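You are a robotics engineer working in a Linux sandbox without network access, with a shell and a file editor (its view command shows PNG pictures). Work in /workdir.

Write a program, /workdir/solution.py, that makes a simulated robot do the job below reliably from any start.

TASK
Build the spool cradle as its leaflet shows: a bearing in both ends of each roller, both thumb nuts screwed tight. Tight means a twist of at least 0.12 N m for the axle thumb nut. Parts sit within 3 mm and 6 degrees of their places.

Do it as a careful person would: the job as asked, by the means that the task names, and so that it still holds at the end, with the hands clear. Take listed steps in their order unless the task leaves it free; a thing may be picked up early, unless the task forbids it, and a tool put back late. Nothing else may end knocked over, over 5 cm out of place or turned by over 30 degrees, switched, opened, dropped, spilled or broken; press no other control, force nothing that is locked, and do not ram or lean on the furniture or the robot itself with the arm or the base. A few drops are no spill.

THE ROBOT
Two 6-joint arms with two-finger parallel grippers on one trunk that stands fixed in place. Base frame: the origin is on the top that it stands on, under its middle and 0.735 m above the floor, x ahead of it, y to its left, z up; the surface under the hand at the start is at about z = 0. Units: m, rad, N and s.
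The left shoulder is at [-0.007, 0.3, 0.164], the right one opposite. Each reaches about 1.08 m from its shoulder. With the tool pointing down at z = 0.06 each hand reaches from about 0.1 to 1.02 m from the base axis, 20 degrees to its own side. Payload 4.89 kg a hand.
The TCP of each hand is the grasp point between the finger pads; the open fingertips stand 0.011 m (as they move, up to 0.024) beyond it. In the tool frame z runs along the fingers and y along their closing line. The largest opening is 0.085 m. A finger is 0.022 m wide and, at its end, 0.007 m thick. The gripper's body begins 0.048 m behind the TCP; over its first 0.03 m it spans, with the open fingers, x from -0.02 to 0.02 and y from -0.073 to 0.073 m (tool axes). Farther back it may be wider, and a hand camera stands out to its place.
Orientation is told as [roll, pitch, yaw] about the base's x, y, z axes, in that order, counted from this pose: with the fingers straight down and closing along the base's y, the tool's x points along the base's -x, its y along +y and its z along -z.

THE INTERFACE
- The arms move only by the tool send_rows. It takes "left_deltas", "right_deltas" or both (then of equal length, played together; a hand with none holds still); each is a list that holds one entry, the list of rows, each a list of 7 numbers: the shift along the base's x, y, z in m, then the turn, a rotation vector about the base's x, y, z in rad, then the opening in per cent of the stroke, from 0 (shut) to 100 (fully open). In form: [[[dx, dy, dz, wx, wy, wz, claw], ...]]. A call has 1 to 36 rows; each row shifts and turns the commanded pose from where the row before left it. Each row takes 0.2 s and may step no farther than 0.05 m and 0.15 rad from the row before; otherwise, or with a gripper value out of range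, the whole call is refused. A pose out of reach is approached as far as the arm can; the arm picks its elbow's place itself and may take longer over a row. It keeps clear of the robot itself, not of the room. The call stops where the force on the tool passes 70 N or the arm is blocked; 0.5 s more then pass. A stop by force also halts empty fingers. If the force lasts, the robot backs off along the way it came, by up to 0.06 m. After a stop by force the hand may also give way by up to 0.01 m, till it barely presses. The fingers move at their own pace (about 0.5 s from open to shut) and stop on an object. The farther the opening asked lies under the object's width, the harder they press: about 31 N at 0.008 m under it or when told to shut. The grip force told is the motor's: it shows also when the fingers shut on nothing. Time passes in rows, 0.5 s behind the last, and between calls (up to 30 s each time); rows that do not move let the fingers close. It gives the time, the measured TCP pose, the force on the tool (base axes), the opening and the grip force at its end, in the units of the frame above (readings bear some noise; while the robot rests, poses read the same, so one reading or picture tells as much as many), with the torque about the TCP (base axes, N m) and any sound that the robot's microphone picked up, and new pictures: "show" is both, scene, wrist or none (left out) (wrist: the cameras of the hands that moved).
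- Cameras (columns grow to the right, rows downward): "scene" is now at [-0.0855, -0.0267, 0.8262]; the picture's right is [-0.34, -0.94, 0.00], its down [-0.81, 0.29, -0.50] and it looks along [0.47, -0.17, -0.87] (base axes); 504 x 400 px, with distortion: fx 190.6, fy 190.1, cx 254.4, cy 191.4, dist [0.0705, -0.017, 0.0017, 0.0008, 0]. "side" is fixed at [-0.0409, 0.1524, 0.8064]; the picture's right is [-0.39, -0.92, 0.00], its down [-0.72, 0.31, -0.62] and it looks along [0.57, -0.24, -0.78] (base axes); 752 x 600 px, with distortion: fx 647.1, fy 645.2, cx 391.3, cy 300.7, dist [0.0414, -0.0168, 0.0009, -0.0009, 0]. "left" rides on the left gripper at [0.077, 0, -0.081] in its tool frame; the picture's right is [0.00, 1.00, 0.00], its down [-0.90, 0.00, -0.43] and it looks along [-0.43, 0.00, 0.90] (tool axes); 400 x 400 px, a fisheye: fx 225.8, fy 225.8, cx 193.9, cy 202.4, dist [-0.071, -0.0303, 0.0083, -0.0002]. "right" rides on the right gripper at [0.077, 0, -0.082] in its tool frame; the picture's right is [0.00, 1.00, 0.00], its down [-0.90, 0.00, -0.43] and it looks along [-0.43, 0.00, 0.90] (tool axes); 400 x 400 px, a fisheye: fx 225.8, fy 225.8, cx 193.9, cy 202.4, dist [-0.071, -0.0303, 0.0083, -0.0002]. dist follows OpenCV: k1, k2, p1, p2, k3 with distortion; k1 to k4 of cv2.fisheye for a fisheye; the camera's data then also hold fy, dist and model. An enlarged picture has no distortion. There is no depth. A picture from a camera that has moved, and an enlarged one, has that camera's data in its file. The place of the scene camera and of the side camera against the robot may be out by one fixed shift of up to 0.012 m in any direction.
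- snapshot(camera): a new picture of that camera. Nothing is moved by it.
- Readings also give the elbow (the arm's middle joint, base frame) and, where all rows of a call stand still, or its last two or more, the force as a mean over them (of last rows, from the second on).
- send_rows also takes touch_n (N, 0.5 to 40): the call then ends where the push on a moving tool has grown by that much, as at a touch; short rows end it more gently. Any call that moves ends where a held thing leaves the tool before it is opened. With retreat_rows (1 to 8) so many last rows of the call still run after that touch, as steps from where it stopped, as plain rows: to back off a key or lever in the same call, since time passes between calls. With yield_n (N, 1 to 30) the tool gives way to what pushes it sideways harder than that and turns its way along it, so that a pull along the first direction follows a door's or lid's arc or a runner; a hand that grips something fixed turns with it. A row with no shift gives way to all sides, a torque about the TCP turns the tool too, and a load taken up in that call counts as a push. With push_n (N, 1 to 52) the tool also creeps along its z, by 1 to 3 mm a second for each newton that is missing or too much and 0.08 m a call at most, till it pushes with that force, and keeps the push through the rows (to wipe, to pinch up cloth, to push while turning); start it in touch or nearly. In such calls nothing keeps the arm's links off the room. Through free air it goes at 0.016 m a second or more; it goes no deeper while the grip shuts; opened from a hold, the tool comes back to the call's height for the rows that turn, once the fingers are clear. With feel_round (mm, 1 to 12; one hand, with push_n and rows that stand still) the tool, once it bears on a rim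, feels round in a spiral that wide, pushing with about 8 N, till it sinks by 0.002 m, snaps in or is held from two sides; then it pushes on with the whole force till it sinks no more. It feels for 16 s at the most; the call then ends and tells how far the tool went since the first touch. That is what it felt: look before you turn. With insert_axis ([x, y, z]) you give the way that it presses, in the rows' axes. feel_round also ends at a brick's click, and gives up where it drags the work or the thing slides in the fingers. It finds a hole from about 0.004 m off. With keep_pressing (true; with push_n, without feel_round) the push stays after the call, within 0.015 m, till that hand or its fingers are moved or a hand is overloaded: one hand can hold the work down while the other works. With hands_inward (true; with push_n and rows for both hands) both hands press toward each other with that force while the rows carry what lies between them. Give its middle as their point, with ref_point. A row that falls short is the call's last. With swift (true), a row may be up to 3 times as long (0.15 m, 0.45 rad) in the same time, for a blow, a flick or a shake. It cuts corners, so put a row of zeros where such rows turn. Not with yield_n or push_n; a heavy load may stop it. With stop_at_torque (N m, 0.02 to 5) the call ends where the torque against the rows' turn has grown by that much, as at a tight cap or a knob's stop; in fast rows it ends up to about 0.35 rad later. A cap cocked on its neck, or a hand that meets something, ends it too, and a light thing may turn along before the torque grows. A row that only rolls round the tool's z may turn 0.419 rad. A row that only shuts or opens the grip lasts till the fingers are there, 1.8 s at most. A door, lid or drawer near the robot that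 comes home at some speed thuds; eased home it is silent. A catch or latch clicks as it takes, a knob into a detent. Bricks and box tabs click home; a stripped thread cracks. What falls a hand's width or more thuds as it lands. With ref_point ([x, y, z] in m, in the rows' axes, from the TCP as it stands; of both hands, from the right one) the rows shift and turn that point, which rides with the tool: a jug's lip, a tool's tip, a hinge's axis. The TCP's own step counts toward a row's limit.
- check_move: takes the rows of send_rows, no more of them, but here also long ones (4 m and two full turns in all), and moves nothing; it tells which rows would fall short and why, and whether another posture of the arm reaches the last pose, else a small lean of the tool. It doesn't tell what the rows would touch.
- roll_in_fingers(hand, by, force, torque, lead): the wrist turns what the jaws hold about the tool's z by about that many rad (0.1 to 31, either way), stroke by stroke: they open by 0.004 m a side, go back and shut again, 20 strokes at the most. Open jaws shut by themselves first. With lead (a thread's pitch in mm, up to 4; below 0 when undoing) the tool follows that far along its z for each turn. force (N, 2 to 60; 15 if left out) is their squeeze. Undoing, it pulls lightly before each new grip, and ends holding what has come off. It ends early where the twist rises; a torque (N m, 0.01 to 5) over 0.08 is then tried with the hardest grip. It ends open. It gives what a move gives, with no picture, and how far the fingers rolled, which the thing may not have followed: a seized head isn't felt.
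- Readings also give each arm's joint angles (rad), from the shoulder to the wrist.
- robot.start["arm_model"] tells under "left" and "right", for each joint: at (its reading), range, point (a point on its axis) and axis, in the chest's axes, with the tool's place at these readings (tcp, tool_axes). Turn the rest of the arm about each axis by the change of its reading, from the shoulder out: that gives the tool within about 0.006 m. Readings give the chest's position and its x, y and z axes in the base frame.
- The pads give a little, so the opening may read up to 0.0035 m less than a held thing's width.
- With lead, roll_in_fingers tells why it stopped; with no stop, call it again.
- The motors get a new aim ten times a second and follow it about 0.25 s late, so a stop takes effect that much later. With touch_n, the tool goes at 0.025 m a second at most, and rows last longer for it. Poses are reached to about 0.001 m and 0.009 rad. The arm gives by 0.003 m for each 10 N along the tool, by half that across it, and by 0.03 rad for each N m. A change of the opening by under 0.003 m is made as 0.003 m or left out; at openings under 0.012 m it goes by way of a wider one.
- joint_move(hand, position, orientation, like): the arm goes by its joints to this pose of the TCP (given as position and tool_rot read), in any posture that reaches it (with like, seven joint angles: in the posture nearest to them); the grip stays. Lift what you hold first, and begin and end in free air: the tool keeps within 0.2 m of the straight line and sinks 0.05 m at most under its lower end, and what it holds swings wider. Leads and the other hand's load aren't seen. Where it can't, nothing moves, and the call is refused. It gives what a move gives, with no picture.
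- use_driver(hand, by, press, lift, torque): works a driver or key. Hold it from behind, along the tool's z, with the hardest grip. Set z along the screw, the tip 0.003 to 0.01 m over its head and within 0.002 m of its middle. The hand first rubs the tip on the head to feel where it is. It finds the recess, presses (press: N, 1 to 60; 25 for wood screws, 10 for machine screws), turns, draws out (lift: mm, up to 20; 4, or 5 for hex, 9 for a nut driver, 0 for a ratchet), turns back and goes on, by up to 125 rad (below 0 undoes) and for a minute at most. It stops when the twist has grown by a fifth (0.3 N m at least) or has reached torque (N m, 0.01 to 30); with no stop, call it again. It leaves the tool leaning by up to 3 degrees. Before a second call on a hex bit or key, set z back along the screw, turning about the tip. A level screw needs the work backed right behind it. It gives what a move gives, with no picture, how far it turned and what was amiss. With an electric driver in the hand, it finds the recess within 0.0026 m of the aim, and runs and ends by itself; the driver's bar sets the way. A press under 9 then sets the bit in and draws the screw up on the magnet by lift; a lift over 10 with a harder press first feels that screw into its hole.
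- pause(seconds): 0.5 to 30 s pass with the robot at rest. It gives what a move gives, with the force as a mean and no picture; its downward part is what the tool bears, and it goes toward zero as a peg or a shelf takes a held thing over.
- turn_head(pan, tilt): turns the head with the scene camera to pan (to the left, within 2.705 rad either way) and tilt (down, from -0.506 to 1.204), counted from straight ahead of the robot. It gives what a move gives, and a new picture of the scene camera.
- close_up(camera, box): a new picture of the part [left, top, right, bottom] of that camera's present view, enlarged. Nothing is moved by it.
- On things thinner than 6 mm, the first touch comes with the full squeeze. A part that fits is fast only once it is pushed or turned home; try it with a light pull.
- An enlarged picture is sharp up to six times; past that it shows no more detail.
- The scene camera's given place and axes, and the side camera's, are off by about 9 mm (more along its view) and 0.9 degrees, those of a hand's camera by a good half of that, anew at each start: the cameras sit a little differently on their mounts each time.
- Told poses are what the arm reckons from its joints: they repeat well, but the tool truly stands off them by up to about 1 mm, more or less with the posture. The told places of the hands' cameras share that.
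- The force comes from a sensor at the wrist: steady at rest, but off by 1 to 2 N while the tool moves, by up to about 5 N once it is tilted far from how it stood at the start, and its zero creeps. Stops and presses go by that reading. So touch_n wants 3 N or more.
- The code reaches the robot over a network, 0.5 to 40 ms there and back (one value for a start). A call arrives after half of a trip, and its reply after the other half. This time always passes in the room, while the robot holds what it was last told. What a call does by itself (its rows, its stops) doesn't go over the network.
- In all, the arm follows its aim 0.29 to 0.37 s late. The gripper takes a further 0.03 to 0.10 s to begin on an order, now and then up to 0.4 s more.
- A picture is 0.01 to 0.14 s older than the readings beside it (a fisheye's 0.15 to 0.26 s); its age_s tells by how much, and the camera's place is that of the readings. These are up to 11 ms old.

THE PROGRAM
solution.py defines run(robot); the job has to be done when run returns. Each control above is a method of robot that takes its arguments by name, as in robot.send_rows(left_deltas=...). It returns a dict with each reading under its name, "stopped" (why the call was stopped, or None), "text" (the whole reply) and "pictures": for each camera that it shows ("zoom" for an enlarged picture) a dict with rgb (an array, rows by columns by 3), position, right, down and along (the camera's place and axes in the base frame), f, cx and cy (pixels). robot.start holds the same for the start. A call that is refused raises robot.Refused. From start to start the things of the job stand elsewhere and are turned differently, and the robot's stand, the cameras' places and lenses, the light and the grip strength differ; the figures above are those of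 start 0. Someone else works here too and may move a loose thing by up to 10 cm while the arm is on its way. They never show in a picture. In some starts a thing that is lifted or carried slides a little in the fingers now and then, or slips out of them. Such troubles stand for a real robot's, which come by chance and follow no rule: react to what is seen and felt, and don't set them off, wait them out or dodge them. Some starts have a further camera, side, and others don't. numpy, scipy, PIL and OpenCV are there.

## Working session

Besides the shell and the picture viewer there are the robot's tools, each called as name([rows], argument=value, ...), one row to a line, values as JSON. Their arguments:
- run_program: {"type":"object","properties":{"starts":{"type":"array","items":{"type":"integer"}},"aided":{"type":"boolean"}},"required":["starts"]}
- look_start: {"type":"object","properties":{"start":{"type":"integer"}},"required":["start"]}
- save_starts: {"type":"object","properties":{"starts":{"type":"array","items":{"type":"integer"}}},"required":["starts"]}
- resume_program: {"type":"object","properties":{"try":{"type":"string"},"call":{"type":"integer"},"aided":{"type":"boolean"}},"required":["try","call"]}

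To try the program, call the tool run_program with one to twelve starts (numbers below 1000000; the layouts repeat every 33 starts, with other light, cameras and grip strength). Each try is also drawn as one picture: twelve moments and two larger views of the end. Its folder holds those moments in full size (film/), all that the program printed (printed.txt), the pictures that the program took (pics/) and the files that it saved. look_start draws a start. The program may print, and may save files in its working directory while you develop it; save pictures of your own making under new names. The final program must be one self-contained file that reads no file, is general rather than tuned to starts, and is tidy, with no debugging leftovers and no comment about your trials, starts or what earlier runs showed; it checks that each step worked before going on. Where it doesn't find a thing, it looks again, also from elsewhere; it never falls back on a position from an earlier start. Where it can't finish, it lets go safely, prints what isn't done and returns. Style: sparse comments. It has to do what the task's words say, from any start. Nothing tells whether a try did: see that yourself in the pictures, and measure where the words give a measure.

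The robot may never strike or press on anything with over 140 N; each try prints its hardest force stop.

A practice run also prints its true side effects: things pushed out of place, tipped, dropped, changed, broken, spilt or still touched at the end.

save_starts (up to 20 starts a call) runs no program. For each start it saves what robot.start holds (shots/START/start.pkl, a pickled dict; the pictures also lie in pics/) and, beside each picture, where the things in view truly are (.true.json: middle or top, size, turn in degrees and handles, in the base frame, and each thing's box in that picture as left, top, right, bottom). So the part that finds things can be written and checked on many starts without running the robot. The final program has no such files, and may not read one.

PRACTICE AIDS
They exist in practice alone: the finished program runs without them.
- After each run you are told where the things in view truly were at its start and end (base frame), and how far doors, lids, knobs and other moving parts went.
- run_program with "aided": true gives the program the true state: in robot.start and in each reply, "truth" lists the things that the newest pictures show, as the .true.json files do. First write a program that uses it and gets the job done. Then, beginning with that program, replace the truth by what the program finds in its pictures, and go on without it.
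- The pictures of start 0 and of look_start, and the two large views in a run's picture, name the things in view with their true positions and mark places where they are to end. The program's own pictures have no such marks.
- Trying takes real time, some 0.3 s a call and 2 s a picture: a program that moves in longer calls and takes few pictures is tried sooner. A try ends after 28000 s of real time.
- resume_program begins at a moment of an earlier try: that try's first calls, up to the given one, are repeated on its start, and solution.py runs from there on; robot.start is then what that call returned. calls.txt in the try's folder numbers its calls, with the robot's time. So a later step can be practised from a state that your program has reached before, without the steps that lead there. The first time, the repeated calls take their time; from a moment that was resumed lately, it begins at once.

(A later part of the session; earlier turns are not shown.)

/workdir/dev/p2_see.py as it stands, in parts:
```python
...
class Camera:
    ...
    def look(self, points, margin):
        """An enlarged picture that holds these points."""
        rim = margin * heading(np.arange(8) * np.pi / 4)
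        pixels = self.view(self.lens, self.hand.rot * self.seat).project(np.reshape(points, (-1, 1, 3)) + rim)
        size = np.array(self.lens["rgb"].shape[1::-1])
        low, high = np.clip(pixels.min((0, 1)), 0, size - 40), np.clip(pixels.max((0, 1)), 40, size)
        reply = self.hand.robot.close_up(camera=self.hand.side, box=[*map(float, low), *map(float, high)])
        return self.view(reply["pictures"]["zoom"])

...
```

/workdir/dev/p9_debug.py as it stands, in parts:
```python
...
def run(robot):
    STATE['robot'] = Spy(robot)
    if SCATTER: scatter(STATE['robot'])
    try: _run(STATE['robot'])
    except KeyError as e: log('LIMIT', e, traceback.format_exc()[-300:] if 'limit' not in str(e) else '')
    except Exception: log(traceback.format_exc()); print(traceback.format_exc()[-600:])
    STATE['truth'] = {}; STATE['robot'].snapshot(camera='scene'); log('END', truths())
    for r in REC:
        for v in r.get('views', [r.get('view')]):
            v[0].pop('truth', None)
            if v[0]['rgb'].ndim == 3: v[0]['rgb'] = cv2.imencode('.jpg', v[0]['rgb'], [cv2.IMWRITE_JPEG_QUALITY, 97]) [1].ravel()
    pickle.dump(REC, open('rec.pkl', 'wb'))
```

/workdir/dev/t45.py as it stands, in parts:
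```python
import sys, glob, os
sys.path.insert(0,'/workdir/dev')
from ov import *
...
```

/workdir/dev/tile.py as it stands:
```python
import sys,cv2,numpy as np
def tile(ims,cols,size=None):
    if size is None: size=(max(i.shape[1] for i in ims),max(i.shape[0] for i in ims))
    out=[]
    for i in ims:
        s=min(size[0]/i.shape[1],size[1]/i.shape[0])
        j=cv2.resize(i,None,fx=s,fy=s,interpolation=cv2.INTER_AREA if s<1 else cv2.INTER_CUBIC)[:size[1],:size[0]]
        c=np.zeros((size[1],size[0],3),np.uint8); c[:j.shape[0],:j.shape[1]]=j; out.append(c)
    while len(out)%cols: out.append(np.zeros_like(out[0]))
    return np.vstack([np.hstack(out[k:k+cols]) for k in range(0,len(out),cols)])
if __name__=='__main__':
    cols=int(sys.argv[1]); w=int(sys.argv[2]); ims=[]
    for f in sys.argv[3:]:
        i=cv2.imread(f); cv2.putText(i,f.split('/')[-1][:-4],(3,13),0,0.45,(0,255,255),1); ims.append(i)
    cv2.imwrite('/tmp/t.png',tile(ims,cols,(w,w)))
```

View /workdir/runs/076_start60/film.png

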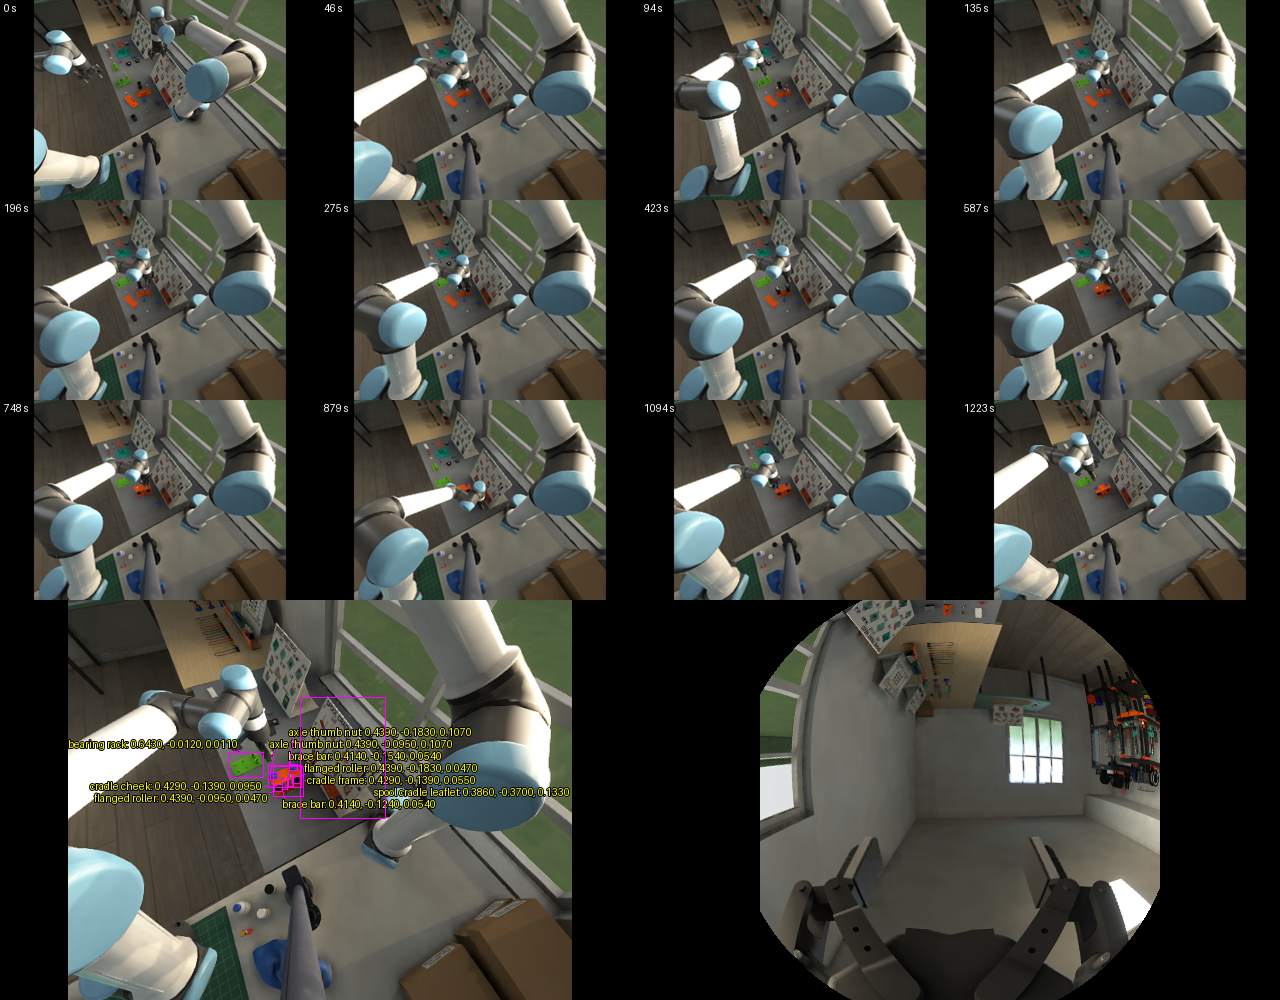

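```bash
cd /workdir; cat > /tmp/ev.py <<'EOF'
import sys,glob,re,cv2
sys.path.insert(0,'/workdir/dev')
from tile import tile
ims=[]
for s,c in [tuple(map(int,a.split(':'))) for a in sys.argv[1:]]:
    d=f'/workdir/runs/076_start{s}'
    calls=[l.split() for l in open(d+'/calls.txt')]
    shots=[int(l[0]) for l in calls if l[3] in('snapshot','close_up')]
    fs=sorted(glob.glob(d+'/pics/*.png'),key=lambda f:int(re.match(r'\d+',f.split('/')[-1]).group()))
    fs=[f for f in fs if not f.split('/')[-1].startswith('000_')]
    k=shots.index(c)
    print(s,c,len(shots),len(fs),shots[k-3:k+9],[f.split('/')[-1] for f in fs[k-3:k+1]])
    for j in (k-3,k-2,k-1,k+6,k+7):
        i=cv2.imread(fs[j]); i=cv2.resize(i,None,fx=300/max(i.shape[:2]),fy=300/max(i.shape[:2]),interpolation=cv2.INTER_AREA)
        cv2.putText(i,f'{s} call {shots[j]}',(3,16),0,.55,(0,255,255),2); ims.append(i)
cv2.imwrite('/tmp/t.png',tile(ims,5,(300,300)))
EOF
python3 /tmp/ev.py 56:331 59:278 63:188 64:343 64:477
```

```text
56 331 82 82 [321, 324, 328, 331, 333, 335, 337, 339, 341, 343, 345, 348] ['364_zoom.png', '367_zoom.png', '371_zoom.png', '374_left.png']
59 278 82 82 [259, 271, 274, 278, 280, 282, 284, 286, 288, 290, 292, 294] ['296_zoom.png', '309_zoom.png', '312_zoom.png', '316_left.png']
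63 188 88 88 [167, 181, 184, 188, 190, 192, 194, 196, 198, 200, 202, 204] ['197_zoom.png', '213_zoom.png', '216_zoom.png', '221_left.png']
64 343 91 91 [327, 336, 339, 343, 345, 347, 349, 351, 353, 355, 357, 359] ['370_zoom.png', '379_zoom.png', '382_zoom.png', '387_left.png']
64 477 91 91 [373, 470, 473, 477, 479, 481, 483, 485, 487, 489, 491, 494] ['418_zoom.png', '522_zoom.png', '525_zoom.png', '529_left.png']
```

View /tmp/t.png

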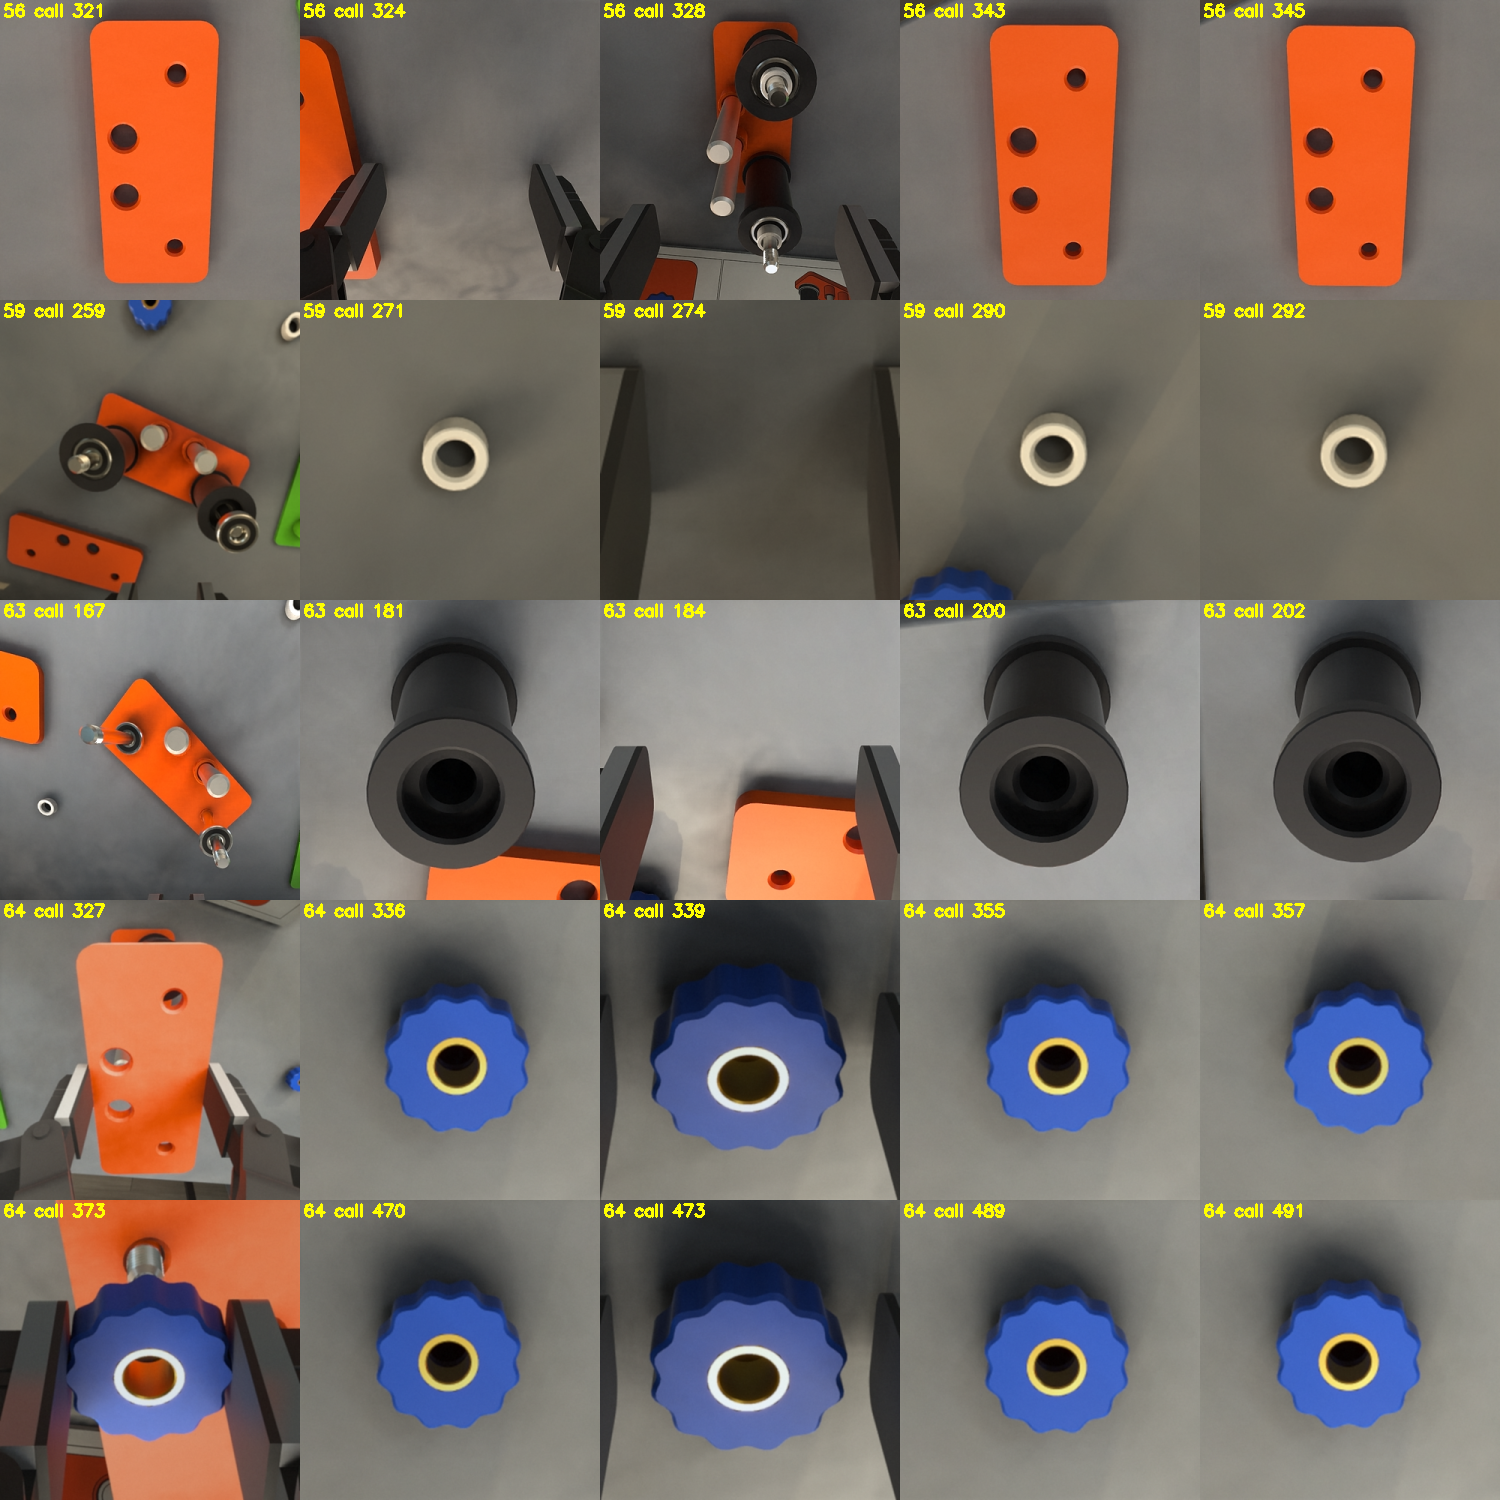

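```bash
cd /workdir; python3 /tmp/ev.py 60:462 60:496 61:188 61:248 61:424 | cut -c1-90; cmp solution.py dev/final_v12.txt && cmp solution.py runs/076_start60/solution.py && echo "solution.py is the tested file"; python3 - <<'EOF'
import numpy as np
E={55:((410,-117,-22),[(373,-90),(454,-124),(373,-91)],[(390,-125),(418,-136)],(410,-117)),
56:((415,-196,-89),[(425,-152),(426,-240),(424,-152),(427,-240)],[(400,-181),(400,-211)],(415,-196)),
57:((432,-217,-146),[(474,-200),(401,-250),(475,-200),(402,-250)],[(436,-196),(412,-213)],(432,-216)),
58:((313,-178,149),[(346,-209),(270,-164),(345,-209)],[(333,-173),(308,-157)],(313,-177)),
59:((486,-126,-179),[(530,-135),(442,-137),(530,-134)],[(501,-110),(471,-111)],(486,-125)),
60:((429,-139,-90),[(439,-95),(439,-183),(438,-95),(440,-183)],[(414,-124),(414,-154)],(429,-139)),
61:((446,-154,-15),[(406,-134),(491,-156),(406,-133)],[(427,-165),(456,-173)],(446,-155)),
62:((468,-184,55),[(434,-214),(485,-142)],[(471,-205),(488,-180)],(468,-184)),
63:((469,-157,130),[(489,-197),(433,-129),(490,-197)],[(490,-158),(471,-135)],(469,-156)),
64:((442,-198,98),[(438,-243),(426,-155),(426,-156),(425,-156),(437,-243)],[(458,-211),(454,-181)],(442,-198))}
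for s,((x,y,a),ax,bars,ch) in E.items():
    c,n=np.cos(np.radians(a)),np.sin(np.radians(a)); f=lambda u,v:np.array([x+c*u-n*v,y+n*u+c*v])
    d=[min(np.hypot(*(f(k*44,10)-p)) for k in(1,-1)) for p in ax]+[min(np.hypot(*(f(k*15,-15)-p)) for k in(1,-1)) for p in bars]+[np.hypot(ch[0]-x,ch[1]-y)]
    print(s,'worst sideways offset mm %.1f'%max(d))
EOF
```

```text
60 462 101 101 [358, 451, 454, 462, 464, 466, 468, 470, 472, 474, 477, 483] ['403_zoom.png
60 496 101 101 [474, 477, 483, 496, 498, 500, 502, 504, 506, 508, 511, 517] ['526_zoom.png
61 188 118 118 [174, 176, 185, 188, 190, 192, 194, 196, 198, 200, 202, 205] ['205_zoom.png
61 248 118 118 [230, 232, 234, 248, 250, 252, 254, 256, 258, 260, 262, 265] ['266_zoom.png
61 424 118 118 [408, 417, 420, 424, 426, 428, 430, 432, 434, 436, 438, 440] ['454_zoom.png
solution.py is the tested file
55 worst sideways offset mm 1.2
56 worst sideways offset mm 1.2
57 worst sideways offset mm 1.2
58 worst sideways offset mm 1.0
59 worst sideways offset mm 1.2
60 worst sideways offset mm 1.0
61 worst sideways offset mm 1.1
62 worst sideways offset mm 0.9
63 worst sideways offset mm 1.0
64 worst sideways offset mm 1.2
```

View /tmp/t.png

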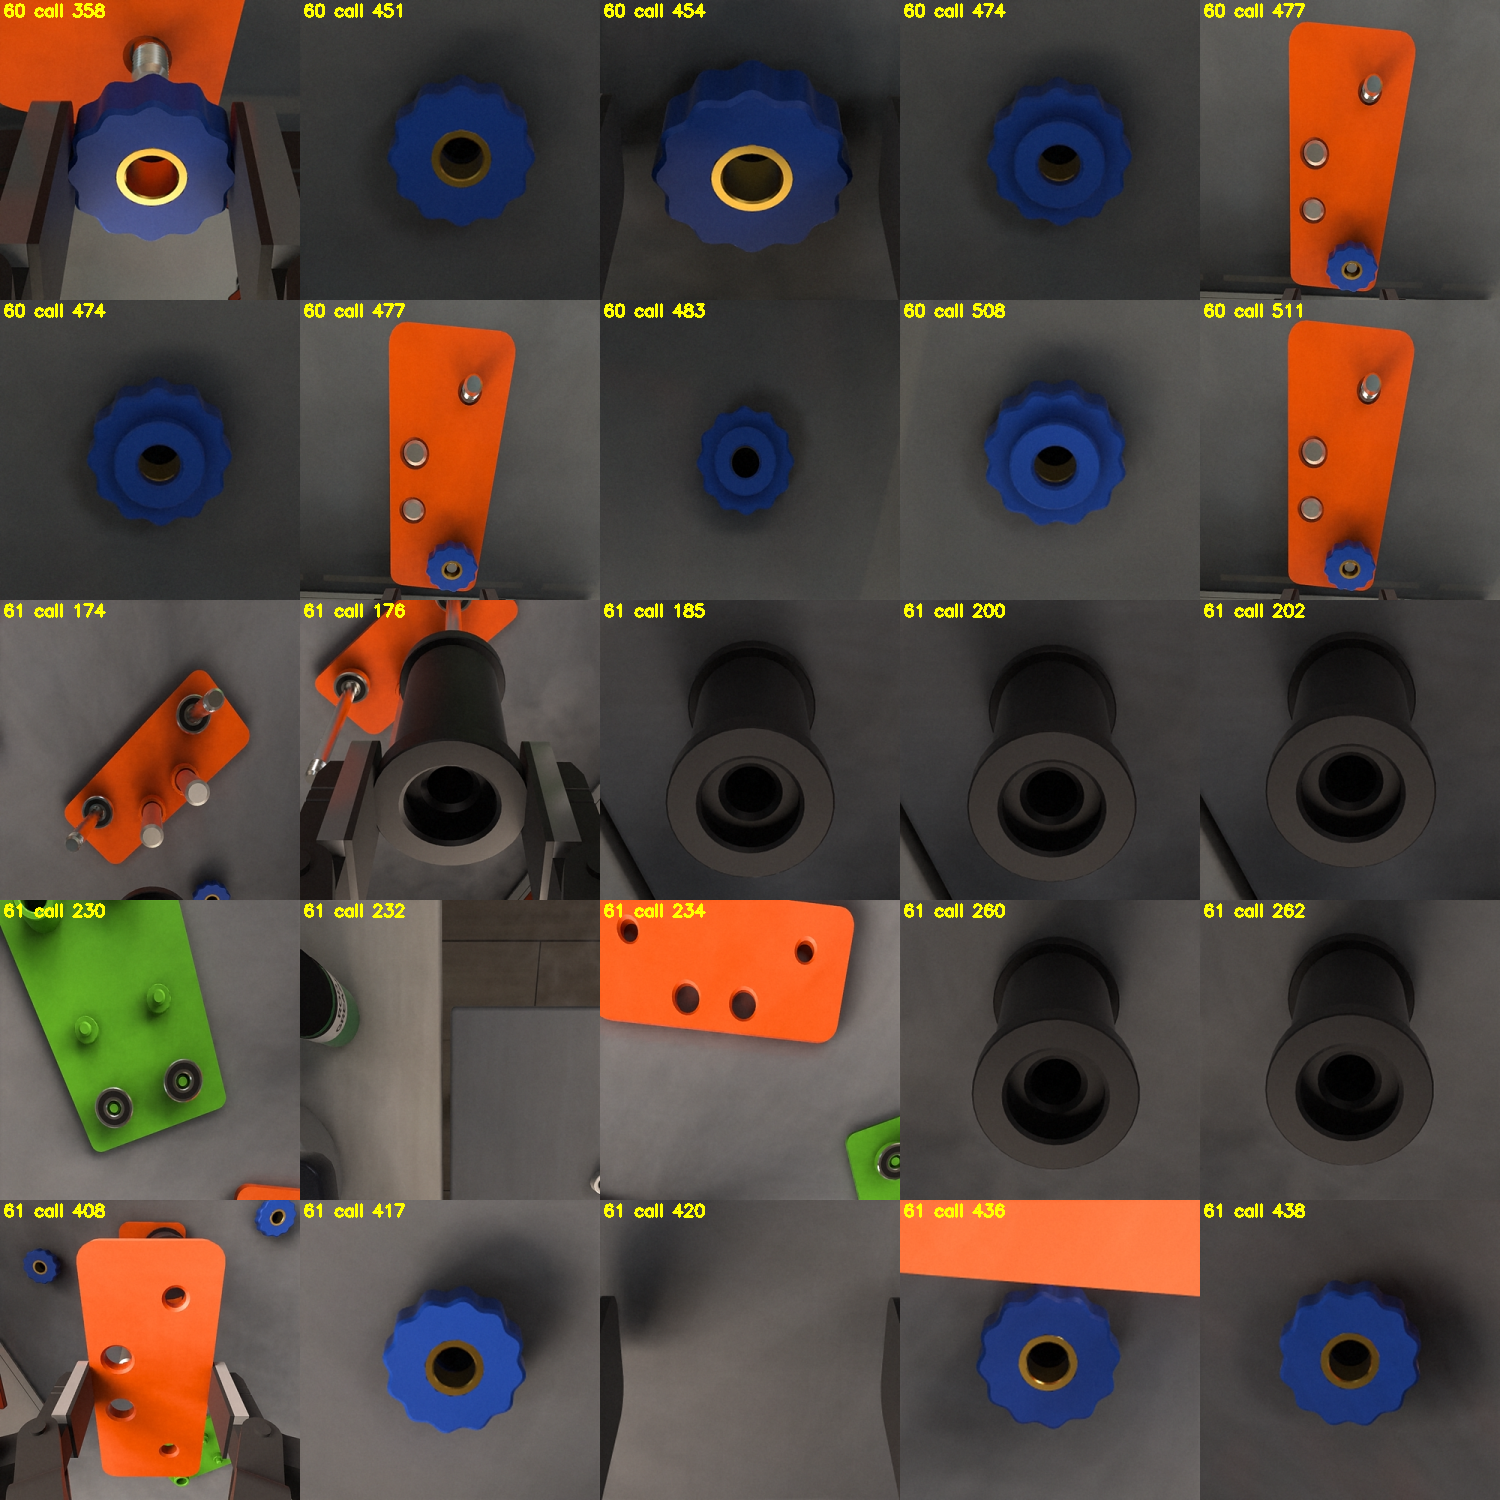

